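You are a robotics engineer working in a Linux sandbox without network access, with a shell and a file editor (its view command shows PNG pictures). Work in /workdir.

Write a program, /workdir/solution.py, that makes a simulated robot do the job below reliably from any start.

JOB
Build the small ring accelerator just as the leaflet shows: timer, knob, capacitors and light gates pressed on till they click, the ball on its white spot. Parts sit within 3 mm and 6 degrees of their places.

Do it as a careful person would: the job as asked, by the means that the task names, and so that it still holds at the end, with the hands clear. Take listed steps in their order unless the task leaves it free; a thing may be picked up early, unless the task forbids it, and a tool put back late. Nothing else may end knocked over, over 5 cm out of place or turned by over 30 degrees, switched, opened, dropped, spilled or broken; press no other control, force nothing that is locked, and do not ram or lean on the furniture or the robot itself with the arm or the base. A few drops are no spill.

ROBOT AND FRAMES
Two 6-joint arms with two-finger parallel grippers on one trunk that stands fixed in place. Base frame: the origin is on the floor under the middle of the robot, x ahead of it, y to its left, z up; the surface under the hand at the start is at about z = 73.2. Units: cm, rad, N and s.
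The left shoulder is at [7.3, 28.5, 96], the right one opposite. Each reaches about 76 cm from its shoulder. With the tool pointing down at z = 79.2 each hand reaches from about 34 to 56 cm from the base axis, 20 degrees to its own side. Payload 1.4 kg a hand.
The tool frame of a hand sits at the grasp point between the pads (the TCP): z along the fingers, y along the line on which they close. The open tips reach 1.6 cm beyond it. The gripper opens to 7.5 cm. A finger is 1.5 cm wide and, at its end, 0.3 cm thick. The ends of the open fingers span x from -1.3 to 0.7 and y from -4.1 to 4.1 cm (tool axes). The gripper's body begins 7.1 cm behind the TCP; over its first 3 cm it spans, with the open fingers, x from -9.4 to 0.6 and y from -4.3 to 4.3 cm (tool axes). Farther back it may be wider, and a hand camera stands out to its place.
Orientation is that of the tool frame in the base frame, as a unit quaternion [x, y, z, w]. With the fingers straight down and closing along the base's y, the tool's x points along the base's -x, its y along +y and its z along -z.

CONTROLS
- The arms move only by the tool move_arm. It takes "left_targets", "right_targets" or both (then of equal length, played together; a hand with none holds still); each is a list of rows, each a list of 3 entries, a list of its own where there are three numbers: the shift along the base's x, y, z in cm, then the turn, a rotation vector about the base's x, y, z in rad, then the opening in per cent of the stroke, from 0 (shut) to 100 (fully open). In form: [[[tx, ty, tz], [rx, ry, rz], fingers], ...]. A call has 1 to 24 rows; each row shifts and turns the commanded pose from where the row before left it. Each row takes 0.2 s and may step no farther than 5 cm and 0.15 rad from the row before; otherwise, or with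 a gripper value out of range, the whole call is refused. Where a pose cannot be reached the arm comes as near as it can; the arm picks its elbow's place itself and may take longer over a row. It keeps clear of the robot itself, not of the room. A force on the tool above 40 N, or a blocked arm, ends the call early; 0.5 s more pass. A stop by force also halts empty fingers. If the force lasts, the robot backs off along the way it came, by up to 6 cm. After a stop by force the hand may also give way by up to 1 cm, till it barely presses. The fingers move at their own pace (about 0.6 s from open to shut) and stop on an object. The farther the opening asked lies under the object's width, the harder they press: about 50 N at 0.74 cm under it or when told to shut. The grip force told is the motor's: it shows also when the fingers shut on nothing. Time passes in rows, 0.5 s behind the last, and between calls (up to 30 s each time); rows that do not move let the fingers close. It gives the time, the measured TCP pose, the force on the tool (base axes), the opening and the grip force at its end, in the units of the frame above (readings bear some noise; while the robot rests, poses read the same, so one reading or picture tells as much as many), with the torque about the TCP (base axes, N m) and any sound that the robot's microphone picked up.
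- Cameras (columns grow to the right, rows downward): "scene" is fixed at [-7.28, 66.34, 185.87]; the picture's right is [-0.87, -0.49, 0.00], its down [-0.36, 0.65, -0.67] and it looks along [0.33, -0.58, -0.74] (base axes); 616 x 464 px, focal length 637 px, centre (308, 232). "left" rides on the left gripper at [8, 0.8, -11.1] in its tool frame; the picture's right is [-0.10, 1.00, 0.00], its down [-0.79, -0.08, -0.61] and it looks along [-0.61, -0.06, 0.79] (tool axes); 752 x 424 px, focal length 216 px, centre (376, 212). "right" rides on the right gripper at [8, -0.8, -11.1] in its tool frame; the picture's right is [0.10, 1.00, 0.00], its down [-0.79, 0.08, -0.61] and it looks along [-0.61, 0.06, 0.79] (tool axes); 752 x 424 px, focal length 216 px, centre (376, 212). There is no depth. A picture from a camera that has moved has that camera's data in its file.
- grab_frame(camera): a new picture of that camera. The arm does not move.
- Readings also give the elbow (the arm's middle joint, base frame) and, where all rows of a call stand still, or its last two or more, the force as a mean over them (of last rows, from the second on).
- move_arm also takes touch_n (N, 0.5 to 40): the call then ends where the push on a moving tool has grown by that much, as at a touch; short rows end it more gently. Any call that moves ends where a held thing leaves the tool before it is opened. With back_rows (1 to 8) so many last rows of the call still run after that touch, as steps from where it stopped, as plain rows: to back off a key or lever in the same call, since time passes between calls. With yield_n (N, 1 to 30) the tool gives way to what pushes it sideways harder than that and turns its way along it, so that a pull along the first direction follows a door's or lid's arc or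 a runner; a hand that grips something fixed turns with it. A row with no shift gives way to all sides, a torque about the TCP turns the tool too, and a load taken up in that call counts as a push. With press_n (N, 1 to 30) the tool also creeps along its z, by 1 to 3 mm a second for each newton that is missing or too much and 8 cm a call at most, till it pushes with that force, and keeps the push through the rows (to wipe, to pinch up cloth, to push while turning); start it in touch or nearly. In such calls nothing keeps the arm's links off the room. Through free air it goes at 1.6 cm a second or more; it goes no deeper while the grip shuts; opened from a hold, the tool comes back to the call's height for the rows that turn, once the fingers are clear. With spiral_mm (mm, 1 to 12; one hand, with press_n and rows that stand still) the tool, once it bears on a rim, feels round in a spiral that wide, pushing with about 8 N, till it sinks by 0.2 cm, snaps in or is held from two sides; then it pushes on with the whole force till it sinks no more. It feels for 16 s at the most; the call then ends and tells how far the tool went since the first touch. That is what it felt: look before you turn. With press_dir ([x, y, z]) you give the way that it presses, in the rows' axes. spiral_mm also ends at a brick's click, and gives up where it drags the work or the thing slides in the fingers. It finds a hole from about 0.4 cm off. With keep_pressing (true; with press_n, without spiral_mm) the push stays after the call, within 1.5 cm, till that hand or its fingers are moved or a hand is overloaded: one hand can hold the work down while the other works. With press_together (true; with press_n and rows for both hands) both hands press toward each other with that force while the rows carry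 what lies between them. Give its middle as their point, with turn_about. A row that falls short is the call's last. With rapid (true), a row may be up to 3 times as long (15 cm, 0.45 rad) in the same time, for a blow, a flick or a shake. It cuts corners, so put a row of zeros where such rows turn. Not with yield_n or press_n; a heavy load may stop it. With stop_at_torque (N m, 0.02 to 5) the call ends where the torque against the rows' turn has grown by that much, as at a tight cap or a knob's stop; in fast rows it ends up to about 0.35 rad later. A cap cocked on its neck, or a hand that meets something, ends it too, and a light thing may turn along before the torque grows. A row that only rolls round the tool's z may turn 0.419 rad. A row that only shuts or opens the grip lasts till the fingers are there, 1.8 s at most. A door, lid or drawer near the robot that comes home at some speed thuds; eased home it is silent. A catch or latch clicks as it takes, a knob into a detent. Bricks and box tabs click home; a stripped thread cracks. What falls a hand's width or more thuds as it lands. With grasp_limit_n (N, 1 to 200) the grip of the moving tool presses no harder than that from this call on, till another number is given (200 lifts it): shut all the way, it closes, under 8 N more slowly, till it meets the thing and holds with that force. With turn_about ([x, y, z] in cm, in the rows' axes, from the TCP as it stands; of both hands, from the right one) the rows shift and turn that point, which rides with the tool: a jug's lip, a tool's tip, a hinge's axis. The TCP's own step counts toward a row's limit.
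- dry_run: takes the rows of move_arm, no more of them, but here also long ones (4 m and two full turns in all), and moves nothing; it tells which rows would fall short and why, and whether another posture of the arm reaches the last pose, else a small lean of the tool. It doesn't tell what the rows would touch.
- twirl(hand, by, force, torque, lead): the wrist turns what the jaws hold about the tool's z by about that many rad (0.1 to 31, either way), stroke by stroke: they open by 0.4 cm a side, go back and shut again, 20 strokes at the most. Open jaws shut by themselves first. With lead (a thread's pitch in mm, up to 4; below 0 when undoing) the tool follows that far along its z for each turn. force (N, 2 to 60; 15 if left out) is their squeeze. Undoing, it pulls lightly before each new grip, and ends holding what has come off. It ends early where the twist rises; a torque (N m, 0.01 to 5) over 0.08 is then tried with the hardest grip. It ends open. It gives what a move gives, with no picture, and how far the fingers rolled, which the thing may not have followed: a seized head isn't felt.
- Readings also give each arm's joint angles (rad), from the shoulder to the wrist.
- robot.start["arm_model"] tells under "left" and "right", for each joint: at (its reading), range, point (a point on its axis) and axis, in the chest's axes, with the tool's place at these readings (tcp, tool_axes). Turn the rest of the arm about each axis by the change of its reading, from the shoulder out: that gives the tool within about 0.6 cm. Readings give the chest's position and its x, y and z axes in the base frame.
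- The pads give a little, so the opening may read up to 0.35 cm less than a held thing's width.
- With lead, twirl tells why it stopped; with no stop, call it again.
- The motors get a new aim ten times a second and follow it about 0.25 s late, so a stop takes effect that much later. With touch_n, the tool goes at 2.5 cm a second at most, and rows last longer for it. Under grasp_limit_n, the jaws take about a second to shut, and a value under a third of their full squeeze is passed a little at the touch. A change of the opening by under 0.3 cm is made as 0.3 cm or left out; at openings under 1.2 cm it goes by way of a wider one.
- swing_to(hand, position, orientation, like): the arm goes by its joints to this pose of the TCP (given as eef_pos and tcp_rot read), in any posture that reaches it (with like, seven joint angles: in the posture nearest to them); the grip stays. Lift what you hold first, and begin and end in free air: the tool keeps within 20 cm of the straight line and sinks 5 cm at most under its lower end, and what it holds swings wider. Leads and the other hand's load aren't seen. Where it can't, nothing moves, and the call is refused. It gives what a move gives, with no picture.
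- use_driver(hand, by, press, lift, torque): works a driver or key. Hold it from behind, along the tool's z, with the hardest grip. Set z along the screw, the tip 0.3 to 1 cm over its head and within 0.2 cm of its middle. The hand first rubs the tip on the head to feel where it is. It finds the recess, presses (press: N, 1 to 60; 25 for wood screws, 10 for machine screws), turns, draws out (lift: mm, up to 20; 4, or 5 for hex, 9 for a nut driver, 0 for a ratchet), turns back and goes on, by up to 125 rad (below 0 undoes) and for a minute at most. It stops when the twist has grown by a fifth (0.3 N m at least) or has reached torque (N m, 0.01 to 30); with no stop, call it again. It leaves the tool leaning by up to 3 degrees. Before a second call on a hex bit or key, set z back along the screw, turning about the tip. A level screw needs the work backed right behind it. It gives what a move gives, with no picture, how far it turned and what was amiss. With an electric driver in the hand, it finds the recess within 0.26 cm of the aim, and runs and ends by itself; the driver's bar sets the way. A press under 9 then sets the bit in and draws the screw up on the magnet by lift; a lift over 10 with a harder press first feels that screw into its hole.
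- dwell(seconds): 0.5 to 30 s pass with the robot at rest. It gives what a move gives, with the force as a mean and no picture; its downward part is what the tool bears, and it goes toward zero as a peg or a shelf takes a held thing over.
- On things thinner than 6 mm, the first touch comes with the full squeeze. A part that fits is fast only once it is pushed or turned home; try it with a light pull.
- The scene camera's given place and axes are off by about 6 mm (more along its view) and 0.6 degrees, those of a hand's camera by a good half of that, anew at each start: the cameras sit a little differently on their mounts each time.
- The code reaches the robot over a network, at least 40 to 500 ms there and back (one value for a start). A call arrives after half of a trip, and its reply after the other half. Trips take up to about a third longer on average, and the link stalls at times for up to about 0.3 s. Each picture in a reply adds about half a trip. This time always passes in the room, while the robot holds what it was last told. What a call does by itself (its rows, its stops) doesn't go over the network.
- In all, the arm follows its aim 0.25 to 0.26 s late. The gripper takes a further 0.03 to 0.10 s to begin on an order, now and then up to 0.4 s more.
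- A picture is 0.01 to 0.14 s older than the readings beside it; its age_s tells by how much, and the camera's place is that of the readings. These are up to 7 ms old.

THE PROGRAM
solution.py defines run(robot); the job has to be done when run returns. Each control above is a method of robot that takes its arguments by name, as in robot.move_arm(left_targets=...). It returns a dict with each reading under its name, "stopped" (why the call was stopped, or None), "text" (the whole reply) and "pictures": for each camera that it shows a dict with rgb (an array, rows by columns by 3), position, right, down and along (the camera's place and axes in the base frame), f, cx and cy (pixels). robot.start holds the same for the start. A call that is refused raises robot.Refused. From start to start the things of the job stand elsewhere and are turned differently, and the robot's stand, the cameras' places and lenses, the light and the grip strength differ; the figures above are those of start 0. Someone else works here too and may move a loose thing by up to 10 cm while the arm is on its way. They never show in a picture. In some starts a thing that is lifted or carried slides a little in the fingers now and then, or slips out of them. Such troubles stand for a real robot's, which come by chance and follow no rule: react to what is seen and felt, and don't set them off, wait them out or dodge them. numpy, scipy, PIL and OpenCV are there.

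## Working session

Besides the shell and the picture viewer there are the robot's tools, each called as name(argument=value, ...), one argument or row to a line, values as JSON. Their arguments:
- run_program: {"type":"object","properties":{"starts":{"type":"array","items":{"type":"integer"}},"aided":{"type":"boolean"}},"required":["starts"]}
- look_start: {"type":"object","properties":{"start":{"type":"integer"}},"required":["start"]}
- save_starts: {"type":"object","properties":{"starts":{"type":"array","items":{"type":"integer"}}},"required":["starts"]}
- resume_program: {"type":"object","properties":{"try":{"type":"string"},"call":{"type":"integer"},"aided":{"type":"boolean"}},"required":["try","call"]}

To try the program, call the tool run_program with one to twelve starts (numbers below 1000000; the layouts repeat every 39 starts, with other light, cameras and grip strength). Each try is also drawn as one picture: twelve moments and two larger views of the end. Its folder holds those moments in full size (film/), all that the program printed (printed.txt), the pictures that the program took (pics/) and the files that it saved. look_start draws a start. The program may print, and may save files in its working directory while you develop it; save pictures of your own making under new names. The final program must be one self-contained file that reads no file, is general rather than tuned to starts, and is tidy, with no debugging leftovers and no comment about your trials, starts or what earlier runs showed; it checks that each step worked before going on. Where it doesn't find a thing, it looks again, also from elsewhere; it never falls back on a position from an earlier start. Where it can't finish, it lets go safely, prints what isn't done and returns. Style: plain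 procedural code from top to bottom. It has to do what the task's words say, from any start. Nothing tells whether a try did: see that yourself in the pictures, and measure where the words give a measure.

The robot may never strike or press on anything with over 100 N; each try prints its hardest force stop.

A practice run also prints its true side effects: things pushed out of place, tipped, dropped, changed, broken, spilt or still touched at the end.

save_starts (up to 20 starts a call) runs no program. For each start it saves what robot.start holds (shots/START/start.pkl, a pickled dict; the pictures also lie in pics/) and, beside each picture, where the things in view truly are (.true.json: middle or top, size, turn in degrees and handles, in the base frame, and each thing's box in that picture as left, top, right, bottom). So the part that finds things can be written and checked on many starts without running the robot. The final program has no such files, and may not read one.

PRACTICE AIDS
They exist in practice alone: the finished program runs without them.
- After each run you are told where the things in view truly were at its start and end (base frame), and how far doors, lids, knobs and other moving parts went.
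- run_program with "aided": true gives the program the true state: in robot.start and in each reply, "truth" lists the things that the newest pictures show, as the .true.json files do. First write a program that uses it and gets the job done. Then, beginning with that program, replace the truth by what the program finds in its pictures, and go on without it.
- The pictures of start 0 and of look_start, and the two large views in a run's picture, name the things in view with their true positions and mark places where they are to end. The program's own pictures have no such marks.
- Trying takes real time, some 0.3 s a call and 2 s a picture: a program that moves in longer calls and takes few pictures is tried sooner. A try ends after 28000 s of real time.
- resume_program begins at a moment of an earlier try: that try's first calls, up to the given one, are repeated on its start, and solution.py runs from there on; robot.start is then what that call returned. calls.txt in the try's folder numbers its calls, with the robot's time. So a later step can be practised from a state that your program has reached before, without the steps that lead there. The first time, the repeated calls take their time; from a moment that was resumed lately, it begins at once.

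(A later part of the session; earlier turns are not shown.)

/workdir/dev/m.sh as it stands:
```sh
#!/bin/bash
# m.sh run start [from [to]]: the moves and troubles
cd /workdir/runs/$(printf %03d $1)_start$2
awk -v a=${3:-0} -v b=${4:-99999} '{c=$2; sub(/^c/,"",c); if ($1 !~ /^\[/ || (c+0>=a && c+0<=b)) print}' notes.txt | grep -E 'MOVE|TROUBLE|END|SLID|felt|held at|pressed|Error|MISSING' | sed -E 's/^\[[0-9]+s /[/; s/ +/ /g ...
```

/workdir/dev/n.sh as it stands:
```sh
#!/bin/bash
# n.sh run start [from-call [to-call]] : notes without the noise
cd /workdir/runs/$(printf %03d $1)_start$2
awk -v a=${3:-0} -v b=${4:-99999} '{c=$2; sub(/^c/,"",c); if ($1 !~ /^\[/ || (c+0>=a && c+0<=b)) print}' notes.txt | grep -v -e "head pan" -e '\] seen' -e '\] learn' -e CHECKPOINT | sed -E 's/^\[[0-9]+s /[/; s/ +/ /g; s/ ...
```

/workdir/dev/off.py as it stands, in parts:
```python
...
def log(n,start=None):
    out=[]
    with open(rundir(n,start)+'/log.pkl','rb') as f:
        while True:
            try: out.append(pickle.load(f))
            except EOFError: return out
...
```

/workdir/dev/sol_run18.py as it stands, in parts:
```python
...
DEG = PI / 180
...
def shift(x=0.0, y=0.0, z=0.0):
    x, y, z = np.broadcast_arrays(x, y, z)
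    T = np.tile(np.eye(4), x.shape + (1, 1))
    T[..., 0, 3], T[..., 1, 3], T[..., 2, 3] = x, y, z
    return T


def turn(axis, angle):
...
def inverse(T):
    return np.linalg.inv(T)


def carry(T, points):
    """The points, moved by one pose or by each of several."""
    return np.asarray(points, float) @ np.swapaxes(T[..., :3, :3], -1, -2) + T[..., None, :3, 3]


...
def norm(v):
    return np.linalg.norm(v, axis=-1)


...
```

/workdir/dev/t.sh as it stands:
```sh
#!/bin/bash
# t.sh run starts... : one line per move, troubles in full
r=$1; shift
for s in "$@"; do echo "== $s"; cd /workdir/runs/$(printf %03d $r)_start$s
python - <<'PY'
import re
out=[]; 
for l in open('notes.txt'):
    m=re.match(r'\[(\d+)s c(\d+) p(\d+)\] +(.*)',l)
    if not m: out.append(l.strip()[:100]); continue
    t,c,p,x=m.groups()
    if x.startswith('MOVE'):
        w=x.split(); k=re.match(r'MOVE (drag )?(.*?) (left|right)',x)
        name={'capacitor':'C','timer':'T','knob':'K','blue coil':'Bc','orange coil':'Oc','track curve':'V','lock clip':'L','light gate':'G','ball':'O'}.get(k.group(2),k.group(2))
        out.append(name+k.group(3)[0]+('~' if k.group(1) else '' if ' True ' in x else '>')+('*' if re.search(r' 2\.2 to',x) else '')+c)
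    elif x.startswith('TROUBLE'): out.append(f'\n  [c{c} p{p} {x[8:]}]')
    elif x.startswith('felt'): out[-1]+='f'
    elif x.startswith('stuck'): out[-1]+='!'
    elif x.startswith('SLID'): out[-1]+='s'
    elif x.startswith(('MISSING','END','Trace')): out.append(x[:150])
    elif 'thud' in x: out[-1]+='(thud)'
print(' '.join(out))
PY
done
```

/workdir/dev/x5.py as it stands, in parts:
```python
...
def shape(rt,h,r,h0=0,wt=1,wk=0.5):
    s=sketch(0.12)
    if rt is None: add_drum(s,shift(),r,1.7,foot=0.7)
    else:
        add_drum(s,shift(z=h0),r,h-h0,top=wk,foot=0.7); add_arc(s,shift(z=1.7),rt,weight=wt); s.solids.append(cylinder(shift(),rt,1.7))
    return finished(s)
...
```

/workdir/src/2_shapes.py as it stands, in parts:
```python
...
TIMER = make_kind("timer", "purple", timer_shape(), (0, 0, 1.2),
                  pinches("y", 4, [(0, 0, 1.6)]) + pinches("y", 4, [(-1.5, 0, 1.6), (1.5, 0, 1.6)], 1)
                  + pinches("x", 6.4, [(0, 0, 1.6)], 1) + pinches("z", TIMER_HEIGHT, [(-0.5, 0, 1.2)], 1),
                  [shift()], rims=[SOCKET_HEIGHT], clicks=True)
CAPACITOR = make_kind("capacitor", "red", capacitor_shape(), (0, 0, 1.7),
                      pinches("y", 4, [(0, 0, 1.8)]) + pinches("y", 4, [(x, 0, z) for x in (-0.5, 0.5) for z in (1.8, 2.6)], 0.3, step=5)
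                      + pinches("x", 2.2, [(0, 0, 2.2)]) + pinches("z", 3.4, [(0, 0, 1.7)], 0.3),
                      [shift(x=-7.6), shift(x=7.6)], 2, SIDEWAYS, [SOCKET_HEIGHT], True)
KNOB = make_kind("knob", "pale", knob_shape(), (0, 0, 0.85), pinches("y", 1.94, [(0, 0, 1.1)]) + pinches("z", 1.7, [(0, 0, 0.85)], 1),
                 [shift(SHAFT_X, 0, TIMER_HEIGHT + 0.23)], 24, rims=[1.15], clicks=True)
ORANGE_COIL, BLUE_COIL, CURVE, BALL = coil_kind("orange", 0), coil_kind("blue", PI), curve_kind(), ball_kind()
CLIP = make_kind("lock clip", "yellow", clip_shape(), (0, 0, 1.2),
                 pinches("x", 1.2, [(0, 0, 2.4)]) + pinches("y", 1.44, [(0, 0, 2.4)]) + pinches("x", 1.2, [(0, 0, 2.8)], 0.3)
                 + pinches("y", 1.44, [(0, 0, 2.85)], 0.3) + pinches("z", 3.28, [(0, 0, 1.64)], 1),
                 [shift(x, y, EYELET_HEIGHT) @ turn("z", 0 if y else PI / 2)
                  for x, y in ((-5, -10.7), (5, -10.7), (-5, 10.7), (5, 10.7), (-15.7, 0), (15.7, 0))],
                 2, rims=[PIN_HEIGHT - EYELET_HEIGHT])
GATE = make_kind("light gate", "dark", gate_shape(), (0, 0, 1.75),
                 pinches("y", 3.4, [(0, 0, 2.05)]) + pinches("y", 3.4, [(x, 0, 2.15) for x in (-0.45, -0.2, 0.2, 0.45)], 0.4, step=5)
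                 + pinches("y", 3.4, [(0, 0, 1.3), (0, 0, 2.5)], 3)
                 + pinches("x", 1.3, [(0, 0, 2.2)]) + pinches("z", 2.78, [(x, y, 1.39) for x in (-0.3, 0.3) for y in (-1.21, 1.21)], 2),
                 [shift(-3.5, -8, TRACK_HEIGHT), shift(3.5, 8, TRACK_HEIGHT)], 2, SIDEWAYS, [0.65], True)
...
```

run_program(
  starts=[20,21,22,23,24,25,26,27,28,118,210,161],
  aided=true,
)

```text
start 20: the program ran to its end; ended at 1182 s after 841 calls; force stops 0; side effects: none; picture: runs/022_start20/film.png
truly, at the start (base frame, cm): ring board middle [34.6, -29.0, 74.7], turned 97.0 degrees; track curve middle [22.5, -0.3, 74.5], turned 10.0 degrees; track curve middle [31.4, 1.1, 74.5], turned -3.0 degrees; track curve middle [39.0, 1.8, 74.5], turned 2.0 degrees; track curve middle [49.7, 3.9, 74.5], turned 3.0 degrees; orange coil stage middle [38.9, -58.9, 75.6], turned -82.0 degrees; blue coil stage middle [22.7, -56.0, 75.6], turned -70.0 degrees; lock clip middle [20.7, 14.6, 74.9], turned 143.0 degrees; lock clip middle [47.7, 17.5, 74.9], turned -104.0 degrees; lock clip middle [35.9, 14.5, 74.9], turned 149.0 degrees; lock clip middle [30.1, 15.9, 74.9], turned -50.0 degrees; lock clip middle [58.3, 7.7, 74.7], turned -49.0 degrees; lock clip middle [53.4, 21.3, 74.8], turned 162.0 degrees; running ball middle [45.4, -76.4, 73.9], turned -148.0 degrees; light gate middle [36.2, -77.6, 73.9], turned -131.0 degrees; light gate middle [54.6, -65.9, 73.9], turned 84.0 degrees
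truly, at the end (base frame, cm): ring board middle [34.6, -29.0, 74.7], turned 97.0 degrees; track curve middle [40.8, -38.4, 75.6], turned -38.0 degrees; track curve middle [30.8, -39.5, 75.6], turned -128.0 degrees; track curve middle [28.4, -19.7, 75.6], turned 142.0 degrees; track curve middle [38.4, -18.5, 75.6], turned 52.0 degrees; orange coil stage middle [43.2, -28.0, 76.7], turned 97.0 degrees; blue coil stage middle [26.0, -30.0, 76.7], turned -83.0 degrees; lock clip middle [36.4, -44.6, 76.6], turned -173.0 degrees; lock clip middle [45.8, -32.7, 76.6], turned 97.0 degrees; lock clip middle [32.7, -13.5, 76.6], turned 6.0 degrees; lock clip middle [24.6, -35.2, 76.6], turned -83.0 degrees; lock clip middle [44.7, -22.8, 76.6], turned -83.0 degrees; lock clip middle [23.4, -25.3, 76.6], turned -83.0 degrees; light gate middle [42.9, -31.5, 78.3], turned -83.0 degrees; light gate middle [26.3, -26.6, 78.3], turned 97.0 degrees; film capacitor middle [35.5, -36.6, 76.0], turned -83.0 degrees

start 21: the program ran to its end; ended at 1167 s after 842 calls; force stops 0; side effects: none; picture: runs/022_start21/film.png
truly, at the start (base frame, cm): ring board middle [38.4, -33.8, 74.7], turned -91.0 degrees; track curve middle [21.6, -5.1, 74.5], turned 158.0 degrees; track curve middle [31.0, -6.3, 74.5], turned 1.0 degrees; track curve middle [44.3, 1.4, 74.5], turned 12.0 degrees; track curve middle [55.3, -2.7, 74.5], turned 1.0 degrees; orange coil stage middle [39.0, -63.5, 75.6], turned -177.0 degrees; blue coil stage middle [23.3, -59.0, 75.6], turned 76.0 degrees; lock clip middle [33.8, 14.6, 74.9], turned 124.0 degrees; lock clip middle [39.4, 16.7, 74.8], turned 71.0 degrees; lock clip middle [42.1, -11.1, 74.9], turned 157.0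 degrees; lock clip middle [52.2, 15.4, 74.9], turned -50.0 degrees; lock clip middle [35.9, 6.5, 74.9], turned 113.0 degrees; lock clip middle [25.8, 9.0, 74.9], turned 6.0 degrees; running ball middle [57.7, -74.5, 73.7], turned -59.0 degrees; light gate middle [26.5, -73.8, 73.9], turned -29.0 degrees; light gate middle [29.8, -80.3, 73.9], turned -105.0 degrees
truly, at the end (base frame, cm): ring board middle [38.3, -33.8, 74.7], turned -91.0 degrees; track curve middle [43.5, -23.8, 75.6], turned 44.0 degrees; track curve middle [33.2, -43.7, 75.6], turned -136.0 degrees; track curve middle [33.5, -23.7, 75.6], turned 134.0 degrees; track curve middle [43.3, -43.8, 75.6], turned -46.0 degrees; orange coil stage middle [29.7, -33.7, 76.7], turned -91.0 degrees; blue coil stage middle [47.0, -33.9, 76.7], turned 89.0 degrees; lock clip middle [38.1, -49.4, 76.6], turned 180.0 degrees; lock clip middle [27.7, -28.6, 76.6], turned -91.0 degrees; lock clip middle [27.6, -38.7, 76.6], turned 89.0 degrees; lock clip middle [49.0, -38.9, 76.6], turned -90.0 degrees; lock clip middle [49.1, -28.9, 76.6], turned 88.0 degrees; lock clip middle [38.6, -18.0, 76.6], turned 179.0 degrees; light gate middle [30.4, -30.3, 78.3], turned 89.0 degrees; light gate middle [46.3, -37.3, 78.3], turned 89.0 degrees; film capacitor middle [38.5, -26.2, 76.0], turned 89.0 degrees

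start 22: the program ran to its end; ended at 1330 s after 953 calls; force stops 0; side effects: none; picture: runs/022_start22/film.png
truly, at the start (base frame, cm): ring board middle [42.7, -33.3, 74.7], turned -98.0 degrees; track curve middle [27.2, -4.6, 74.5], turned -1.0 degrees; track curve middle [37.2, -4.7, 74.5], turned -2.0 degrees; track curve middle [48.8, -3.9, 74.5], turned 0.0 degrees; track curve middle [58.0, 8.5, 74.5], turned 85.0 degrees; orange coil stage middle [39.5, -60.3, 75.6], turned 13.0 degrees; blue coil stage middle [26.4, -59.5, 75.6], turned 88.0 degrees; lock clip middle [31.7, 12.8, 74.9], turned -170.0 degrees; lock clip middle [24.7, -16.3, 74.9], turned 89.0 degrees; lock clip middle [51.9, 16.9, 74.8], turned 125.0 degrees; lock clip middle [55.5, -1.0, 74.9], turned 178.0 degrees; lock clip middle [39.4, 18.6, 74.7], turned 167.0 degrees; lock clip middle [26.9, 7.6, 74.9], turned -110.0 degrees; running ball middle [25.0, -69.3, 73.9], turned 115.0 degrees; light gate middle [38.5, -77.4, 73.9], turned 80.0 degrees; light gate middle [55.3, -57.5, 73.9], turned -122.0 degrees
truly, at the end (base frame, cm): ring board middle [42.7, -33.3, 74.7], turned -98.0 degrees; track curve middle [36.3, -42.4, 75.6], turned -143.0 degrees; track curve middle [46.3, -43.9, 75.6], turned -53.0 degrees; track curve middle [49.0, -24.1, 75.6], turned 37.0 degrees; track curve middle [39.2, -22.6, 75.6], turned 127.0 degrees; orange coil stage middle [34.1, -32.0, 76.7], turned -98.0 degrees; blue coil stage middle [51.2, -34.4, 76.7], turned 82.0 degrees; lock clip middle [54.0, -29.8, 76.6], turned 82.0 degrees; lock clip middle [32.8, -26.8, 76.6], turned -98.0 degrees; lock clip middle [44.9, -17.7, 76.6], turned -8.0 degrees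; lock clip middle [52.6, -39.7, 76.6], turned 82.0 degrees; lock clip middle [40.5, -48.8, 76.6], turned -8.0 degrees; light gate middle [50.1, -37.7, 78.3], turned -98.0 degrees; light gate middle [35.3, -28.7, 78.3], turned 82.0 degrees; film capacitor middle [43.8, -25.7, 76.0], turned -98.0 degrees; film capacitor middle [41.6, -40.8, 76.0], turned -98.0 degrees

start 23: the program ran to its end; ended at 1258 s after 878 calls; force stops 0; side effects: none; picture: runs/022_start23/film.png
truly, at the start (base frame, cm): ring board middle [42.5, -13.4, 74.7], turned -87.0 degrees; track curve middle [29.1, 16.7, 74.5], turned 0.0 degrees; track curve middle [37.2, 18.1, 74.5], turned -2.0 degrees; track curve middle [52.2, 16.8, 74.5], turned 21.0 degrees; track curve middle [62.3, 17.3, 74.4], turned -175.0 degrees; orange coil stage middle [28.2, -41.0, 75.6], turned 161.0 degrees; blue coil stage middle [29.4, -60.0, 75.6], turned -44.0 degrees; lock clip middle [59.6, 30.2, 74.9], turned 76.0 degrees; lock clip middle [26.0, 31.7, 74.9], turned -92.0 degrees; lock clip middle [44.3, 37.3, 74.7], turned 50.0 degrees; lock clip middle [36.6, 31.3, 74.9], turned 98.0 degrees; lock clip middle [51.7, 31.3, 74.9], turned -72.0 degrees; lock clip middle [31.5, 31.3, 74.9], turned -122.0 degrees; running ball middle [59.9, -28.0, 73.9], turned 149.0 degrees; light gate middle [24.8, -28.1, 73.9], turned 114.0 degrees; light gate middle [57.0, -40.5, 73.9], turned -33.0 degrees
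truly, at the end (base frame, cm): ring board middle [42.5, -13.4, 74.7], turned -87.0 degrees; track curve middle [38.0, -23.6, 75.6], turned -132.0 degrees; track curve middle [37.0, -3.6, 75.6], turned 138.0 degrees; track curve middle [47.0, -3.1, 75.6], turned 48.0 degrees; track curve middle [48.0, -23.1, 75.6], turned -42.0 degrees; orange coil stage middle [33.9, -13.8, 76.7], turned -87.0 degrees; blue coil stage middle [51.1, -13.0, 76.7], turned 93.0 degrees; lock clip middle [43.2, -29.1, 76.6], turned 2.0 degrees; lock clip middle [52.9, -7.9, 76.6], turned 93.0 degrees; lock clip middle [53.4, -17.9, 76.6], turned 93.0 degrees; lock clip middle [41.8, 2.4, 76.6], turned 3.0 degrees; lock clip middle [31.6, -8.9, 76.6], turned -87.0 degrees; lock clip middle [32.1, -18.8, 76.6], turned 93.0 degrees; light gate middle [34.4, -10.3, 78.3], turned -88.0 degrees; light gate middle [50.6, -16.4, 78.3], turned -87.0 degrees; film capacitor middle [42.1, -5.8, 76.0], turned 93.0 degrees

start 24: the program ran to its end; ended at 1135 s after 905 calls; force stops 1, the hardest at 40 N; side effects: none; picture: runs/022_start24/film.png
truly, at the start (base frame, cm): ring board middle [37.1, -23.0, 74.7], turned 0.0 degrees; track curve middle [21.0, 3.8, 74.5], turned -2.0 degrees; track curve middle [29.3, 7.5, 74.5], turned 3.0 degrees; track curve middle [38.1, -0.4, 74.5], turned 11.0 degrees; track curve middle [51.1, 26.7, 74.5], turned 2.0 degrees; orange coil stage middle [42.3, -56.8, 75.6], turned -108.0 degrees; blue coil stage middle [22.0, -55.2, 75.6], turned -99.0 degrees; lock clip middle [28.1, -5.1, 74.9], turned 68.0 degrees; lock clip middle [32.1, 18.9, 74.9], turned -91.0 degrees; lock clip middle [49.5, -4.9, 74.9], turned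 62.0 degrees; lock clip middle [40.7, 23.2, 74.9], turned -42.0 degrees; lock clip middle [46.6, 5.6, 74.9], turned -105.0 degrees; lock clip middle [43.1, 11.7, 74.9], turned -83.0 degrees; running ball middle [28.6, -57.4, 73.9], turned -67.0 degrees; light gate middle [39.3, -45.7, 73.9], turned 74.0 degrees; light gate middle [39.8, -74.2, 74.0], turned -90.0 degrees
truly, at the end (base frame, cm): ring board middle [37.1, -22.9, 74.7], turned 0.0 degrees; track curve middle [47.1, -17.9, 75.6], turned 45.0 degrees; track curve middle [27.2, -28.0, 75.6], turned -135.0 degrees; track curve middle [47.1, -27.9, 75.6], turned -45.0 degrees; track curve middle [27.1, -18.0, 75.6], turned 135.0 degrees; orange coil stage middle [37.2, -31.6, 76.7], turned 0.0 degrees; blue coil stage middle [37.1, -14.3, 76.7], turned -180.0 degrees; lock clip middle [42.2, -33.7, 76.6], turned -180.0 degrees; lock clip middle [21.4, -22.9, 76.6], turned 90.0 degrees; lock clip middle [32.1, -12.3, 76.6], turned -180.0 degrees; lock clip middle [52.9, -22.9, 76.6], turned 90.0 degrees; lock clip middle [32.1, -33.6, 76.6], turned -179.0 degrees; lock clip middle [42.1, -12.3, 76.6], turned 0.0 degrees; light gate middle [40.5, -15.0, 78.3], turned 0.0 degrees; light gate middle [33.8, -30.9, 78.3], turned -2.0 degrees; film capacitor middle [29.5, -23.0, 76.0], turned -179.0 degrees

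start 25: the program ran to its end; ended at 1413 s after 887 calls; force stops 0; side effects: none; picture: runs/022_start25/film.png
truly, at the start (base frame, cm): ring board middle [36.2, -34.5, 74.7], turned -90.0 degrees; track curve middle [22.1, 0.0, 74.5], turned 17.0 degrees; track curve middle [31.3, -4.5, 74.5], turned -2.0 degrees; track curve middle [38.9, -2.9, 74.5], turned -5.0 degrees; track curve middle [49.1, -6.5, 74.5], turned -160.0 degrees; orange coil stage middle [35.1, -62.2, 75.6], turned -78.0 degrees; blue coil stage middle [23.9, -60.0, 75.6], turned 12.0 degrees; lock clip middle [29.3, 13.9, 74.9], turned -93.0 degrees; lock clip middle [55.6, 17.2, 74.7], turned 179.0 degrees; lock clip middle [38.3, 12.6, 74.9], turned -9.0 degrees; lock clip middle [55.4, 6.5, 74.9], turned 53.0 degrees; lock clip middle [48.3, 13.5, 74.9], turned -30.0 degrees; lock clip middle [48.5, 7.8, 74.9], turned 121.0 degrees; light gate middle [54.9, -66.3, 73.9], turned -68.0 degrees; light gate middle [42.2, -72.4, 73.9], turned 7.0 degrees; film capacitor middle [35.7, -78.5, 74.3], turned -168.0 degrees
truly, at the end (base frame, cm): ring board middle [36.2, -34.5, 74.7], turned -90.0 degrees; track curve middle [31.2, -24.5, 75.6], turned 135.0 degrees; track curve middle [31.2, -44.4, 75.6], turned -135.0 degrees; track curve middle [41.2, -24.5, 75.6], turned 45.0 degrees; track curve middle [41.2, -44.5, 75.6], turned -45.0 degrees; orange coil stage middle [27.5, -34.5, 76.7], turned -90.0 degrees; blue coil stage middle [44.9, -34.5, 76.7], turned 90.0 degrees; lock clip middle [36.2, -50.2, 76.6], turned 179.0 degrees; lock clip middle [25.5, -29.5, 76.6], turned -90.0 degrees; lock clip middle [46.9, -29.4, 76.6], turned -89.0 degrees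; lock clip middle [25.5, -39.5, 76.6], turned -90.0 degrees; lock clip middle [46.9, -39.5, 76.6], turned -90.0 degrees; lock clip middle [36.3, -18.8, 76.6], turned 180.0 degrees; light gate middle [44.2, -37.9, 78.3], turned 90.0 degrees; light gate middle [28.2, -31.1, 78.3], turned 90.0 degrees; film capacitor middle [36.2, -42.1, 76.0], turned -91.0 degrees

start 26: the program ran to its end; ended at 1467 s after 980 calls; force stops 0; side effects: none; picture: runs/022_start26/film.png
truly, at the start (base frame, cm): ring board middle [46.2, -24.5, 74.7], turned -90.0 degrees; track curve middle [31.5, 2.7, 74.5], turned 22.0 degrees; track curve middle [45.8, 5.6, 74.5], turned 84.0 degrees; track curve middle [55.3, 28.4, 74.3], turned 87.0 degrees; track curve middle [63.3, 13.0, 74.5], turned 90.0 degrees; orange coil stage middle [44.1, -58.1, 75.6], turned -104.0 degrees; blue coil stage middle [33.8, -49.1, 75.6], turned -66.0 degrees; lock clip middle [43.6, 15.7, 74.9], turned 79.0 degrees; lock clip middle [58.6, 2.1, 74.9], turned -76.0 degrees; lock clip middle [48.8, 15.3, 74.9], turned -115.0 degrees; lock clip middle [53.7, -1.1, 74.9], turned 6.0 degrees; lock clip middle [56.0, 22.0, 74.9], turned 152.0 degrees; lock clip middle [31.6, 24.0, 74.9], turned -176.0 degrees; running ball middle [53.2, -52.2, 73.9], turned 1.0 degrees; light gate middle [57.9, -58.6, 73.9], turned -73.0 degrees; light gate middle [42.9, -48.4, 73.9], turned 146.0 degrees
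truly, at the end (base frame, cm): ring board middle [46.2, -24.5, 74.7], turned -90.0 degrees; track curve middle [51.3, -34.5, 75.6], turned -45.0 degrees; track curve middle [51.3, -14.5, 75.6], turned 45.0 degrees; track curve middle [41.3, -34.5, 75.6], turned -135.0 degrees; track curve middle [41.2, -14.5, 75.6], turned 135.0 degrees; orange coil stage middle [37.5, -24.6, 76.7], turned -90.0 degrees; blue coil stage middle [54.9, -24.6, 76.7], turned 90.0 degrees; lock clip middle [46.2, -40.2, 76.6], turned -180.0 degrees; lock clip middle [56.9, -19.5, 76.6], turned -90.0 degrees; lock clip middle [46.2, -8.8, 76.6], turned -180.0 degrees; lock clip middle [35.5, -29.5, 76.6], turned 90.0 degrees; lock clip middle [35.5, -19.6, 76.6], turned 90.0 degrees; lock clip middle [56.9, -29.6, 76.6], turned 90.0 degrees; light gate middle [54.2, -28.0, 78.3], turned 90.0 degrees; light gate middle [38.2, -21.2, 78.3], turned -90.0 degrees; film capacitor middle [46.2, -16.9, 76.0], turned -90.0 degrees

start 27: the program ran to its end; ended at 1205 s after 901 calls; force stops 0; side effects: none; picture: runs/022_start27/film.png
truly, at the start (base frame, cm): ring board middle [33.0, -30.3, 74.7], turned -95.0 degrees; track curve middle [22.1, 1.8, 74.5], turned -16.0 degrees; track curve middle [31.2, -1.3, 74.5], turned -176.0 degrees; track curve middle [39.4, 4.9, 74.5], turned 4.0 degrees; track curve middle [47.2, -2.2, 74.5], turned -5.0 degrees; orange coil stage middle [38.8, -66.5, 75.6], turned 12.0 degrees; blue coil stage middle [22.8, -56.4, 75.6], turned -84.0 degrees; lock clip middle [18.3, 13.7, 74.9], turned -102.0 degrees; lock clip middle [25.4, 17.8, 74.9], turned -118.0 degrees; lock clip middle [42.5, 22.0, 74.8], turned 124.0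 degrees; lock clip middle [59.5, -0.8, 74.7], turned 171.0 degrees; lock clip middle [34.3, 22.4, 74.7], turned 156.0 degrees; lock clip middle [49.1, 11.0, 74.9], turned -68.0 degrees; running ball middle [34.9, -60.0, 73.9], turned -137.0 degrees; light gate middle [43.5, -78.8, 73.9], turned -152.0 degrees; light gate middle [53.9, -58.5, 73.9], turned -107.0 degrees
truly, at the end (base frame, cm): ring board middle [33.0, -30.3, 74.7], turned -95.0 degrees; track curve middle [39.0, -20.9, 75.6], turned 40.0 degrees; track curve middle [28.9, -19.9, 75.6], turned 130.0 degrees; track curve middle [27.1, -39.9, 75.6], turned -141.0 degrees; track curve middle [37.0, -40.7, 75.6], turned -50.0 degrees; orange coil stage middle [24.4, -29.5, 76.7], turned -95.0 degrees; blue coil stage middle [41.7, -31.2, 76.7], turned 85.0 degrees; lock clip middle [22.8, -24.3, 76.6], turned -95.0 degrees; lock clip middle [31.6, -46.0, 76.6], turned -5.0 degrees; lock clip middle [21.9, -34.3, 76.6], turned -95.0 degrees; lock clip middle [44.2, -26.4, 76.6], turned -95.0 degrees; lock clip middle [43.2, -36.4, 76.6], turned 84.0 degrees; lock clip middle [34.5, -14.7, 76.6], turned 174.0 degrees; light gate middle [25.4, -26.2, 78.3], turned 85.0 degrees; light gate middle [40.7, -34.5, 78.3], turned 85.0 degrees; film capacitor middle [33.8, -22.8, 76.0], turned -95.0 degrees

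start 28: the program ran to its end; ended at 1082 s after 854 calls; force stops 0; side effects: none; picture: runs/022_start28/film.png
truly, at the start (base frame, cm): ring board middle [32.3, -13.9, 74.7], turned -91.0 degrees; track curve middle [23.7, 13.7, 74.5], turned 3.0 degrees; track curve middle [30.9, 18.4, 74.5], turned -1.0 degrees; track curve middle [38.4, 14.4, 74.5], turned -2.0 degrees; track curve middle [47.6, 14.7, 74.5], turned 3.0 degrees; orange coil stage middle [36.3, -48.8, 75.6], turned 12.0 degrees; blue coil stage middle [22.8, -41.8, 75.6], turned -89.0 degrees; lock clip middle [29.8, 32.9, 74.9], turned -73.0 degrees; lock clip middle [22.3, 26.1, 74.9], turned 162.0 degrees; lock clip middle [46.1, 29.1, 74.9], turned 63.0 degrees; lock clip middle [37.9, 35.9, 74.8], turned 104.0 degrees; lock clip middle [55.3, 29.1, 74.9], turned 51.0 degrees; lock clip middle [54.0, 15.2, 74.9], turned 76.0 degrees; running ball middle [33.5, -61.4, 73.9], turned -173.0 degrees; light gate middle [60.4, -35.6, 73.7], turned 105.0 degrees; light gate middle [56.5, -55.8, 73.8], turned 0.0 degrees
truly, at the end (base frame, cm): ring board middle [32.3, -13.9, 74.7], turned -91.0 degrees; track curve middle [27.5, -3.8, 75.6], turned 134.0 degrees; track curve middle [37.1, -24.0, 75.6], turned -47.0 degrees; track curve middle [37.5, -4.0, 75.6], turned 44.0 degrees; track curve middle [27.0, -23.8, 75.6], turned -137.0 degrees; blue coil stage middle [40.9, -14.2, 76.7], turned 89.0 degrees; lock clip middle [43.1, -9.2, 76.6], turned -92.0 degrees; lock clip middle [42.8, -19.2, 76.6], turned 89.0 degrees; lock clip middle [31.9, -29.6, 76.6], turned 178.0 degrees; lock clip middle [32.7, 1.8, 76.6], turned -2.0 degrees; light gate middle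 [24.4, -10.4, 78.3], turned 87.0 degrees; light gate middle [40.2, -17.5, 78.3], turned -90.0 degrees; film capacitor middle [32.1, -21.5, 76.0], turned -91.0 degrees; film capacitor middle [32.5, -6.3, 76.0], turned -91.0 degrees; timer module middle [32.3, -13.9, 76.2], turned -91.0 degrees; timer knob middle [32.2, -15.8, 77.8], turned 41.0 degrees

start 118: the program ran to its end; ended at 1295 s after 919 calls; force stops 0; side effects: none; picture: runs/022_start118/film.png
truly, at the start (base frame, cm): ring board middle [33.7, -19.2, 74.7], turned -94.0 degrees; track curve middle [19.5, 11.8, 74.5], turned 3.0 degrees; track curve middle [31.3, 10.2, 74.5], turned -8.0 degrees; track curve middle [39.6, 10.5, 74.5], turned 2.0 degrees; track curve middle [47.8, 8.7, 74.5], turned -6.0 degrees; orange coil stage middle [39.3, -64.3, 75.6], turned 102.0 degrees; blue coil stage middle [31.1, -52.5, 75.6], turned 15.0 degrees; lock clip middle [56.8, 19.2, 74.8], turned 106.0 degrees; lock clip middle [68.2, 4.2, 74.7], turned -174.0 degrees; lock clip middle [48.9, 33.0, 74.7], turned 112.0 degrees; lock clip middle [23.1, 24.6, 74.9], turned 6.0 degrees; lock clip middle [40.9, 27.9, 74.9], turned -123.0 degrees; lock clip middle [35.3, 32.9, 74.7], turned -148.0 degrees; running ball middle [53.8, -31.0, 73.9], turned -97.0 degrees; light gate middle [40.4, -45.5, 73.9], turned -72.0 degrees; light gate middle [31.2, -61.6, 73.9], turned -158.0 degrees
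truly, at the end (base frame, cm): ring board middle [33.7, -19.2, 74.7], turned -94.0 degrees; track curve middle [28.0, -28.8, 75.6], turned -139.0 degrees; track curve middle [29.5, -8.8, 75.6], turned 131.0 degrees; track curve middle [38.0, -29.6, 75.6], turned -49.0 degrees; track curve middle [39.5, -9.7, 75.6], turned 41.0 degrees; orange coil stage middle [25.1, -18.6, 76.7], turned -94.0 degrees; blue coil stage middle [42.4, -19.9, 76.7], turned 86.0 degrees; lock clip middle [34.9, -3.6, 76.6], turned -4.0 degrees; lock clip middle [44.8, -15.0, 76.6], turned 86.0 degrees; lock clip middle [44.0, -25.0, 76.6], turned 86.0 degrees; lock clip middle [23.5, -13.4, 76.6], turned 86.0 degrees; lock clip middle [32.6, -34.9, 76.6], turned 175.0 degrees; lock clip middle [22.7, -23.3, 76.6], turned 86.0 degrees; running ball middle [25.5, -22.2, 76.9], turned -179.0 degrees; light gate middle [26.0, -15.3, 78.3], turned -94.0 degrees; light gate middle [41.5, -23.2, 78.3], turned 86.0 degrees

start 210: the program ran to its end; ended at 1403 s after 1062 calls; force stops 0; side effects: none; picture: runs/022_start210/film.png
truly, at the start (base frame, cm): ring board middle [46.7, -19.3, 74.7], turned -90.0 degrees; track curve middle [46.0, 30.0, 74.5], turned 111.0 degrees; track curve middle [34.3, 7.3, 74.5], turned -136.0 degrees; track curve middle [55.2, 14.0, 74.5], turned -63.0 degrees; track curve middle [67.3, 21.0, 74.4], turned -179.0 degrees; orange coil stage middle [37.8, -59.0, 75.6], turned 117.0 degrees; blue coil stage middle [33.6, -45.6, 75.6], turned -57.0 degrees; lock clip middle [35.8, 18.2, 74.9], turned 139.0 degrees; lock clip middle [42.5, 19.3, 74.9], turned 171.0 degrees; lock clip middle [44.4, 3.3, 74.9], turned -71.0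 degrees; lock clip middle [29.1, 27.9, 74.9], turned -77.0 degrees; lock clip middle [58.5, 23.8, 74.9], turned -49.0 degrees; lock clip middle [55.7, 2.8, 74.9], turned 1.0 degrees; running ball middle [44.6, -45.1, 73.9], turned -84.0 degrees; light gate middle [48.4, -52.6, 73.9], turned 20.0 degrees; light gate middle [67.8, -66.2, 73.7], turned 73.0 degrees
truly, at the end (base frame, cm): ring board middle [46.7, -19.3, 74.7], turned -90.0 degrees; track curve middle [51.8, -9.3, 75.6], turned 45.0 degrees; track curve middle [41.6, -29.2, 75.6], turned -135.0 degrees; track curve middle [41.8, -9.2, 75.6], turned 135.0 degrees; track curve middle [51.7, -29.3, 75.6], turned -45.0 degrees; orange coil stage middle [38.1, -19.2, 76.7], turned -91.0 degrees; blue coil stage middle [55.4, -19.3, 76.7], turned 90.0 degrees; lock clip middle [36.1, -14.2, 76.6], turned 89.0 degrees; lock clip middle [46.8, -3.5, 76.6], turned -180.0 degrees; lock clip middle [36.0, -24.2, 76.6], turned -90.0 degrees; lock clip middle [57.4, -24.3, 76.6], turned 90.0 degrees; lock clip middle [57.4, -14.3, 76.6], turned -90.0 degrees; lock clip middle [46.6, -35.0, 76.6], turned 0.0 degrees; light gate middle [38.8, -15.8, 78.3], turned 90.0 degrees; light gate middle [54.7, -22.7, 78.3], turned 90.0 degrees; film capacitor middle [46.7, -11.7, 76.0], turned -91.0 degrees

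start 161: the program ran to its end; ended at 1194 s after 939 calls; force stops 0; side effects: none; picture: runs/022_start161/film.png
truly, at the start (base frame, cm): ring board middle [46.2, -19.5, 74.7], turned -90.0 degrees; track curve middle [30.4, 14.4, 74.5], turned 169.0 degrees; track curve middle [40.7, 8.8, 74.5], turned 0.0 degrees; track curve middle [52.7, 15.0, 74.5], turned -92.0 degrees; track curve middle [68.0, 15.7, 74.4], turned -3.0 degrees; orange coil stage middle [46.3, -47.6, 75.6], turned -170.0 degrees; blue coil stage middle [32.5, -45.0, 75.6], turned 85.0 degrees; lock clip middle [35.1, 28.3, 74.9], turned -76.0 degrees; lock clip middle [53.1, 25.8, 74.9], turned 179.0 degrees; lock clip middle [60.0, 22.1, 74.9], turned -138.0 degrees; lock clip middle [41.6, 23.3, 74.9], turned -92.0 degrees; lock clip middle [48.0, 31.8, 74.8], turned -131.0 degrees; lock clip middle [50.6, 4.2, 74.9], turned -36.0 degrees; running ball middle [60.3, -55.2, 73.9], turned 40.0 degrees; light gate middle [65.3, -57.5, 73.9], turned -9.0 degrees; light gate middle [68.6, -64.3, 73.7], turned -32.0 degrees
truly, at the end (base frame, cm): ring board middle [46.2, -19.5, 74.7], turned -90.0 degrees; track curve middle [51.2, -9.5, 75.6], turned 45.0 degrees; track curve middle [41.3, -9.5, 75.6], turned 135.0 degrees; track curve middle [51.3, -29.5, 75.6], turned -45.0 degrees; track curve middle [41.2, -29.4, 75.6], turned -135.0 degrees; orange coil stage middle [37.6, -19.4, 76.7], turned -90.0 degrees; blue coil stage middle [54.9, -19.5, 76.7], turned 90.0 degrees; lock clip middle [56.9, -24.5, 76.6], turned 90.0 degrees; lock clip middle [46.3, -35.2, 76.6], turned -180.0 degrees; lock clip middle [35.5, -24.5, 76.6], turned 90.0 degrees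; lock clip middle [46.2, -3.7, 76.6], turned 180.0 degrees; lock clip middle [56.9, -14.4, 76.6], turned 90.0 degrees; lock clip middle [35.6, -14.4, 76.6], turned -90.0 degrees; running ball middle [38.2, -23.0, 76.9], turned 84.0 degrees; light gate middle [38.3, -16.0, 78.3], turned 90.0 degrees; light gate middle [54.2, -22.9, 78.3], turned -91.0 degrees
```

```bash
cd /workdir
cp solution.py dev/sol_run22.py
dev/t.sh 22 20 21 22 23 24 25 26 27 28 118 210 161 | grep -oE "^== .*|\[c[0-9]+ p[0-9]+ [^]]{0,62}|MISSING.*\]|[A-Za-z]+[>~*]*[0-9]+[fs]*![f!s]*|[A-Za-z]+~[0-9]+|.{8}\(thud\)" | tr '\n' ' ' | sed 's/== /\n== /g' | cut -c1-700; echo; cat dev/ball.py
```

```text
== 20 MISSING [] 
== 21 [c140 p39 the arm has not arrived: stopped in row 5 (right hand): the he [c280 p57 the grasp does not suit the part as it lies MISSING [] 
== 22 Tr~173 Tr~197 Tr~227 [c249 p47 the grasp does not suit the part as it lies MISSING [] 
== 23 Bcr242f!f MISSING [] 
== 24 [c91 p30 the way down is stopped: stopped in row 1 (right hand): the fo [c379 p71 the arm has not arrived: None [c455 p81 the arm has not arrived: None [c463 p82 the way down is stopped: None [c784 p131 the fingers have met something [c788 p132 the part is not where it was MISSING [] 
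== 25 [c651 p116 the grasp does not suit the part as it lies [c807 p139 the ball does not lie on its spot [c845 p145 the ball does not lie on its spot MISSING [] 
== 26 Vr427f! Vr511f!f! MISSING [] 
== 27 Cr151fs! [c296 p59 the arm has not arrived: stopped in row 4 (right hand): the he [c545 p99 the way down is stopped: None [c663 p118 the grasp does not suit the part as it lies Ll~668 MISSING [] 
== 28 [c157 p39 the grasp does not suit the part as it lies MISSING [] 
== 118 [c110 p32 the grasp does not suit the part as it lies Vl~421 Ll573! MISSING [] 
== 210 Ll645f!f Gr~854 Gr~879 Gr~901 Gr~924 MISSING [] 
== 161 [c837 p138 the grasp does not suit the part as it lies MISSING [] 

from off import *
import re
for d in sorted(glob.glob('/workdir/runs/%s_start*'%sys.argv[1])):
    n,s=int(d.split('/')[-1][:3]),int(d.split('start')[-1])
    if not os.path.exists(d+'/notes.txt'): continue
    txt=open(d+'/notes.txt').read()
    want={int(p)+1:c for p,c in re.findall(r'p(\d+)\] +caged [\d.]+ \[(.*?)\]',txt)}
    seen={int(p):c for p,c in re.findall(r'p(\d+)\] +in track \(([\d.]+, [\d.]+, array\(\[ *[-\d.]+)',txt)}
    L=log(n,s); B=None; rows=[]; pic=0
    for i,e in enumerate(L):
        if e['call']!='grab_frame': continue
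        pic+=1; got={t['name']:t for t in e.get('truth') or []}
        B=got.get('ring board',B)
        if pic in want:
            p=[np.nan]*3
            if 'running ball' in got: p=carry(inverse(shift(*B['centre'][:2])@turn('z',B['yaw']*DEG)),[got['running ball']['centre']])[0]
            rows.append(f"p{pic} true {p[0]:.2f} saw {seen.get(pic,'-').replace('array([','').replace(',','')} h{want[pic].split()[2]}")
    print(s,' | '.join(rows))
```

```bash
cd /workdir/dev && cat > chk.py <<'E'
from off import *
K={'film capacitor':CAPACITOR,'timer module':TIMER,'timer knob':KNOB,'orange coil stage':ORANGE_COIL,'blue coil stage':BLUE_COIL,'track curve':CURVE,'lock clip':CLIP,'light gate':GATE,'running ball':BALL}
for d in sorted(glob.glob('/workdir/runs/%s_start*'%sys.argv[1])):
    n,s=int(d.split('/')[-1][:3]),int(d.split('start')[-1]); L=log(n,s); last={}; B=None
    for e in L[-250:]:
        T=e.get('truth') or []
        for t in T:
            if t['name']=='ring board': B=shift(*t['centre'][:2])@turn('z',t['yaw']*DEG)
        if B is None or e['call']!='grab_frame': continue
        for t in T:
            k=K.get(t['name'])
            if not k: continue
            c=np.concatenate(k.shape.solids); mid=(c.min(0)+c.max(0))/2*[1,1,0]*(k in (ORANGE_COIL,BLUE_COIL,CURVE))
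            p=carry(inverse(B),[t['centre']])[0]
            ds=[norm(carry(pl,[mid])[0,:2]-p[:2]) if k is not BALL else norm(p[:2]-[3.6,-8]) for pl in k.places]; i=int(np.argmin(ds))
            if ds[i]<2: last[k.name,i]=(ds[i],p[2],t.get('tilt',0))
    by={}
    for (k,i),v in last.items(): by.setdefault(k,[]).append(v)
    print(s,len(last),' '.join(f"{k.split()[-1][:3]}:{10*max(x[0] for x in v):.1f}/{max(x[1] for x in v):.1f}/{max(x[2] for x in v):.0f}" for k,v in sorted(by.items())))
E
python chk.py 022; python ball.py 022 | grep '|'
```

```text
118 16 bal:0.5/76.9/4 coi:1.3/76.7/0 cap:0.7/76.0/1 gat:1.5/78.3/0 cli:1.4/76.6/0 coi:0.2/76.7/0 cur:1.7/75.6/0
161 16 bal:1.0/76.9/51 coi:0.6/76.7/0 cap:1.0/76.0/1 gat:1.0/78.3/0 cli:1.4/76.6/0 coi:1.1/76.7/0 cur:1.1/75.6/0
20 17 bal:0.5/76.9/44 coi:0.6/76.7/0 cap:0.6/76.0/2 gat:1.2/78.3/0 cli:1.1/76.6/0 coi:0.6/76.7/0 cur:0.8/75.6/0
21 18 bal:0.7/76.9/67 coi:0.8/76.7/0 cap:1.3/76.0/1 gat:1.5/78.3/0 cli:1.2/76.6/0 coi:0.6/76.7/0 tim:0.0/76.2/0 cur:1.9/75.6/0
210 16 bal:1.0/76.9/37 coi:0.6/76.7/0 cap:0.0/76.0/1 gat:1.0/78.3/0 cli:1.4/76.6/0 coi:1.1/76.7/0 cur:1.4/75.6/0
22 16 bal:0.6/76.9/10 coi:1.2/76.7/0 cap:0.9/76.0/1 gat:1.8/78.3/0 cli:0.6/76.6/0 coi:1.1/76.7/0 cur:1.2/75.6/0
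23 16 bal:1.1/76.9/27 coi:0.6/76.7/0 cap:0.1/76.0/1 gat:1.1/78.3/0 cli:1.7/76.6/0 coi:0.6/76.7/0 cur:0.7/75.6/0
24 18 bal:1.0/76.9/28 coi:0.4/76.7/0 cap:1.0/76.0/1 gat:2.0/78.3/0 cli:1.4/76.6/0 coi:1.2/76.7/0 tim:0.0/76.2/0 cur:1.4/75.6/0
25 17 bal:0.0/76.9/13 coi:0.6/76.7/0 cap:0.0/76.0/1 gat:1.0/78.3/0 cli:1.0/76.6/0 coi:0.6/76.7/0 cur:1.1/75.6/0
26 16 bal:1.0/76.9/2 coi:1.2/76.7/0 cap:0.0/76.0/1 gat:2.0/78.3/0 cli:1.0/76.6/0 coi:1.2/76.7/0 cur:1.1/75.6/0
27 16 bal:0.2/76.9/13 coi:1.7/76.7/0 cap:1.5/76.0/1 gat:1.1/78.3/0 cli:1.9/76.6/0 coi:0.5/76.7/0 cur:1.9/75.6/0
28 16 bal:1.5/76.9/12 coi:1.5/76.7/0 cap:0.7/76.0/1 gat:1.4/78.3/0 cli:1.6/76.6/0 coi:0.8/76.7/0 cur:1.2/75.6/0
25 p138 true 3.60 saw 0.55 0.85  3.84 h-3.58 | p144 true 3.60 saw 0.59 0.82  3.84 h-0.08 | p150 true 3.60 saw 0.57 0.95  3.58 h0.86
```

```bash
cd /workdir && for a in "24 86 91" "24 372 379" "24 450 463" "27 540 545" "24 779 788"; do echo "-- $a"; dev/n.sh 22 $a | grep -v -e 'False 0' -e rise | cut -c1-165 | tail -6; done; dev/m.sh 22 22 170 260
```

```text
-- 24 86 91
[c88 p30] refit 0.7 0.8 [-0.0 0.4 -0.2 0.3 -0.2 0.0] free -0.1 [-0.1 0.7 -0.6 0.4 -0.2 0.1]
[c88 p30] settle [-0.2 -0.2 -2.5 0.1 0.1 -0.4]
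[c89 p30] lower [0.3 0.3 -9.2 0.1 0.0 -0.3] lag [0. 0. 0.] [1.1 -0.8 -0.4]
[c90 p30] lower [-0.3 -0.6 -6.4 -0.2 0.1 0.0] lag [-0.2 -0.6 -0.2] [-0.7 0.3 -1. ]
[c91 p30] TEXT ['stopped in row 1 (right hand): the force on the tool passed its limit at 40 N (the readings are from after the stop); the commanded pose is now the 
[c91 p30] TROUBLE the way down is stopped: stopped in row 1 (right hand): the force on the tool passed its limit at 40 N (the readings are from after the stop); the 
-- 24 372 379
[c377 p71] refit 0.8 0.8 [-0.2 0.0 0.0 0.1 -0.0 0.0] free -0.1 [-0.2 0.0 0.2 0.3 0.0 0.0]
[c377 p71] seat 0.8 0.8 [-0.2 0.0 0.0 0.1 -0.0 0.0]
[c377 p71] MOVE track curve left [20.8 3.6 74.4] 3.2 1.0 to [25.8 -17.5 74.2 ] True 3.2 [0. -0. -1.]
[c379 p71] TEXT ["left hand out of reach, approached as far as the arm can: row 22 (row 22: the arm would meet the robot's body; short by 1.0 cm and 0.0 rad)"]
[c379 p71] TROUBLE the arm has not arrived: None
-- 24 450 463
[c455 p81] TROUBLE the arm has not arrived: None
[c460 p81] MOVE track curve right [20.9 3.7 74.3] 3.2 1.0 to [47.1 -17.7 74.2 ] True 4.0 [-0.1 -0.3 -0.9]
[c462 p82] recheck track curve True 0.9 0.8 [-0.6 -1.0 -0.0 0.0 -0.3 -0.0]
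[c462 p82] lower [-2.1 -2.6 -54.4 -0.2 0.1 -0.0] lag [0. 0. 0.] [0.1 -0.1 0.1]
[c463 p82] TEXT ["right hand out of reach, approached as far as the arm can: row 1 (row 1: the arm would meet the robot's body; short by 1.4 cm and 0.0 rad)"]
[c463 p82] TROUBLE the way down is stopped: None
-- 27 540 545
[c543 p99] TEXT ["right hand out of reach, approached as far as the arm can: row 1 (row 1: the arm would meet the robot's body; short by 0.8 cm and 0.0 rad)"]
[c543 p99] settle [-4.3 -7.2 -0. -0.7 -0.6 -3.9]
[c544 p99] TEXT ["right hand out of reach, approached as far as the arm can: row 1 (row 1: the arm would meet the robot's body; short by 0.9 cm and 0.0 rad)"]
[c544 p99] lower [-4.3 -7.2 -50.9 -0.7 -0.6 -3.9] lag [0. 0. 0.] [0.7 0.2 0.7]
[c545 p99] TEXT ["right hand out of reach, approached as far as the arm can: row 1 (row 1: the arm would meet the robot's body; short by 3.0 cm and 0.0 rad)"]
[c545 p99] TROUBLE the way down is stopped: None
-- 24 779 788
[c781 p131] lower [1.1 -0.5 -55.4 -0.4 -0.2 0.3] lag [0. 0. 0.] [-2.8 3.1 -0.5]
[c782 p131] lower [6.9 -9.4 -24.3 -2.8 -2.0 -0.2 ] lag [7.2 -9.1 24.3] [3.3 -4.9 -0.5]
[c784 p131] TROUBLE the fingers have met something
[c786 p131] MOVE light gate right [38.3 -75.0 73.8 ] 3.4 1.0 to [21.5 -65.9 73.8] False 10.6 [-0.0 -0.7 -0.7]
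[c788 p132] recheck light gate True 0.0 0.3 [-0.7 0.6 0.8 1.2 -0.3 0.7]
[c788 p132] TROUBLE the part is not where it was
[c173 p40] MOVE drag timer right [60.8 -79.9] [-4.3 -2.5 0.] [0.7 -0.4 -0.5] [-0.5 -0.8 0.]
[c197 p42] MOVE drag timer right [57.4 -82.0] [-5. 0. 0.] [0.7 -0.4 -0.5] [-0.5 -0.8 0.]
[c227 p44] MOVE drag timer right [53.3 -81.9] [-4.8 -1.2 0.] [0.6 -0.6 -0.5] [-0.7 -0.4 -0.4]
[c247 p46] MOVE timer right [49.6 -84.4] 6.4 2.2 to [42.3 -33.1] True 22.1
[c249 p47] TROUBLE the grasp does not suit the part as it lies
[c251 p47] MOVE timer right [49.7 -84.4] 6.4 1.0 to [32.3 -70.3] False 9.6
```

```bash
cd /workdir/dev && python - <<'E'
from off import *
L=log(22,24)
for i in [*range(779,787),90,91,92]:
    e=L[i]
    if e['call']=='grab_frame': continue
    print(i,{k[:7]:(np.round(np.sum([r[0] for r in v],0),2).tolist(),np.round(np.sum([r[1] for r in v],0),2).tolist(),len(v)) if 'targets' in k else v for k,v in e['args'].items()},e['right_eef_pos'],e['right_ft_force'],np.round(np.delete(e['right_joint angles'],2),2),e['time_s'])
E
cd ..; dev/m.sh 22 24 70 130 | cut -c1-90; dev/m.sh 22 24 770 830 | cut -c1-90;  dev/n.sh 22 25 797 846 | grep track; python dev/ball.py 020; python dev/ball.py 022
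```

```text
780 {'right_t': ([-0.43, -0.02, -0.12], [0.08, 0.02, -0.01], 1)} [38.92, -77.1, 82.84] [0.0, -0.5, 0.1] [-0.94  1.22  0.53  1.01  1.79  0.58] 964.4
781 {'right_t': ([-0.44, 0.45, -0.89], [0.03, 0.02, -0.0], 1)} [38.39, -76.53, 81.81] [-2.8, 3.1, -0.5] [-0.94  1.28  0.44  1.09  1.79  0.59] 965.1
782 {'right_t': ([0.12, -0.09, -0.78], [-0.01, -0.0, 0.01], 1)} [37.8, -75.69, 78.56] [3.3, -4.9, -0.5] [-0.94  1.3   0.52  1.05  1.79  0.58] 965.9
783 {'right_t': ([0.7, -0.99, -0.68], [-0.05, -0.04, -0.0], 1)} [39.11, -77.56, 79.83] [-1.3, 3.8, 0.5] [-0.94  1.25  0.59  0.92  1.78  0.58] 966.9
784 {'right_t': ([0.63, -0.81, 1.9], [-0.04, -0.03, -0.0], 3)} [39.49, -77.93, 80.9] [3.5, -4.7, -0.8] [-0.94  1.25  0.55  0.93  1.78  0.58] 968.0
785 {'seconds': 0.5} [39.46, -77.96, 80.7] [1.0, -0.8, 0.2] [-0.94  1.25  0.56  0.93  1.78  0.58] 969.1
786 {'seconds': 0.5} [39.46, -77.96, 80.7] [1.0, -0.8, -0.8] [-0.94  1.25  0.56  0.93  1.78  0.58] 970.2
90 {'right_t': ([0.03, 0.03, -0.3], [0.0, 0.0, -0.01], 1)} [29.46, -21.73, 78.3] [-0.7, 0.3, -1.0] [0.12 0.18 2.54 0.34 1.51 1.64] 129.1
91 {'right_t': ([-0.03, -0.06, -0.31], [-0.01, 0.0, -0.0], 1)} [29.41, -21.92, 78.14] [0.4, 0.0, 0.8] [0.12 0.19 2.55 0.34 1.51 1.64] 130.1
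92 {'seconds': 0.5} [29.41, -21.92, 78.14] [0.3, 0.1, 0.4] [0.12 0.19 2.55 0.34 1.51 1.64] 131.2
[c76 p26] MOVE capacitor right [31.3 -51.5] 2.2 1.0 to [28.8 -23.2] True 0.5
[c91 p30] TROUBLE the way down is stopped: stopped in row 1 (right hand): the force on the
[c107 p31] MOVE capacitor right [19.2 -65.7] 4.0 1.0 to [28.1 -66.1] False 5.5
[c129 p34] MOVE capacitor right [28.7 -66.4] 2.2 1.0 to [28.8 -23.2] True 0.5
[c772 p130] pressed True [1.3 0.5 0.8]
[c777 p130] MOVE light gate right [38.6 -75.1] 3.4 1.0 to [25.6 2.7] False 9.6
[c784 p131] TROUBLE the fingers have met something
[c786 p131] MOVE light gate right [38.3 -75.0] 3.4 1.0 to [21.5 -65.9] False 10.6
[c788 p132] TROUBLE the part is not where it was
[c792 p133] MOVE light gate right [38.2 -75.1] 2.7 1.0 to [22.3 -2.9] False 11.8
[c816 p136] MOVE light gate left [24.4 -2.] 3.4 1.0 to [24.1 -2.9] False 6.4
[c805 p138] in track (0.5, 0.8, array([3.8, -8.0, 2.6]))
[c807 p139] in track (0.5, 0.6, array([3.8, -8.0, 2.6]))
[c811 p140] in track (0.6, 0.9, array([3.6, -8.0, 2.6]))
[c843 p144] in track (0.5, 0.8, array([3.8, -8.0, 2.6]))
[c845 p145] in track (0.5, 0.7, array([3.8, -8.0, 2.6]))
130 p156 true 3.60 saw 0.59 0.76  3.64 h-3.22
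131 p150 true 3.60 saw 0.62 0.87  3.61 h-5.29
133 p151 true 3.70 saw 0.61 0.95  3.59 h-3.42
171 p177 true 3.50 saw 0.58 0.86  3.58 h-1.48
175 p157 true 3.64 saw 0.53 0.82  3.62 h-2.95
78 p148 true 3.82 saw 0.57 0.84  3.86 h-5.16 | p156 true 3.52 saw 0.55 0.85  3.59 h1.32
79 
80 p154 true 3.64 saw 0.53 0.86  3.82 h-6.04
83 p156 true 3.60 saw 0.63 0.89  3.63 h-0.51
84 p145 true 3.57 saw 0.56 0.9  3.63 h-3.99
85 p149 true 3.56 saw 0.64 0.92  3.59 h-4.34
88 p146 true 3.38 saw 0.55 0.83  3.39 h-5.44 | p152 true 3.68 saw 0.6 0.9  3.72 h-0.13
118 p147 true 3.56 saw 0.56 0.79  3.65 h-8.17
161 p150 true 3.50 saw 0.59 0.86  3.61 h-4.11
20 p142 true 3.55 saw 0.48 0.79  3.52 h-5.63
21 p142 true 3.64 saw 0.54 0.83  3.6 h-3.9
210 p165 true 3.50 saw 0.58 0.9  3.6 h-3.35
22 p149 true 3.55 saw 0.58 0.91  3.55 h-3.48
23 p142 true 3.49 saw 0.61 0.71  3.69 h-4.16
24 p148 true 3.70 saw 0.59 0.89  3.61 h-4.47
25 p138 true 3.60 saw 0.55 0.85  3.84 h-3.58 | p144 true 3.60 saw 0.59 0.82  3.84 h-0.08 | p150 true 3.60 saw 0.57 0.95  3.58 h0.86
26 p145 true 3.70 saw 0.61 0.78  3.66 h-1.52
27 p150 true 3.61 saw 0.56 0.71  3.83 h-2.95
28 p141 true 3.54 saw 0.59 0.83  3.66 h-3.37
```

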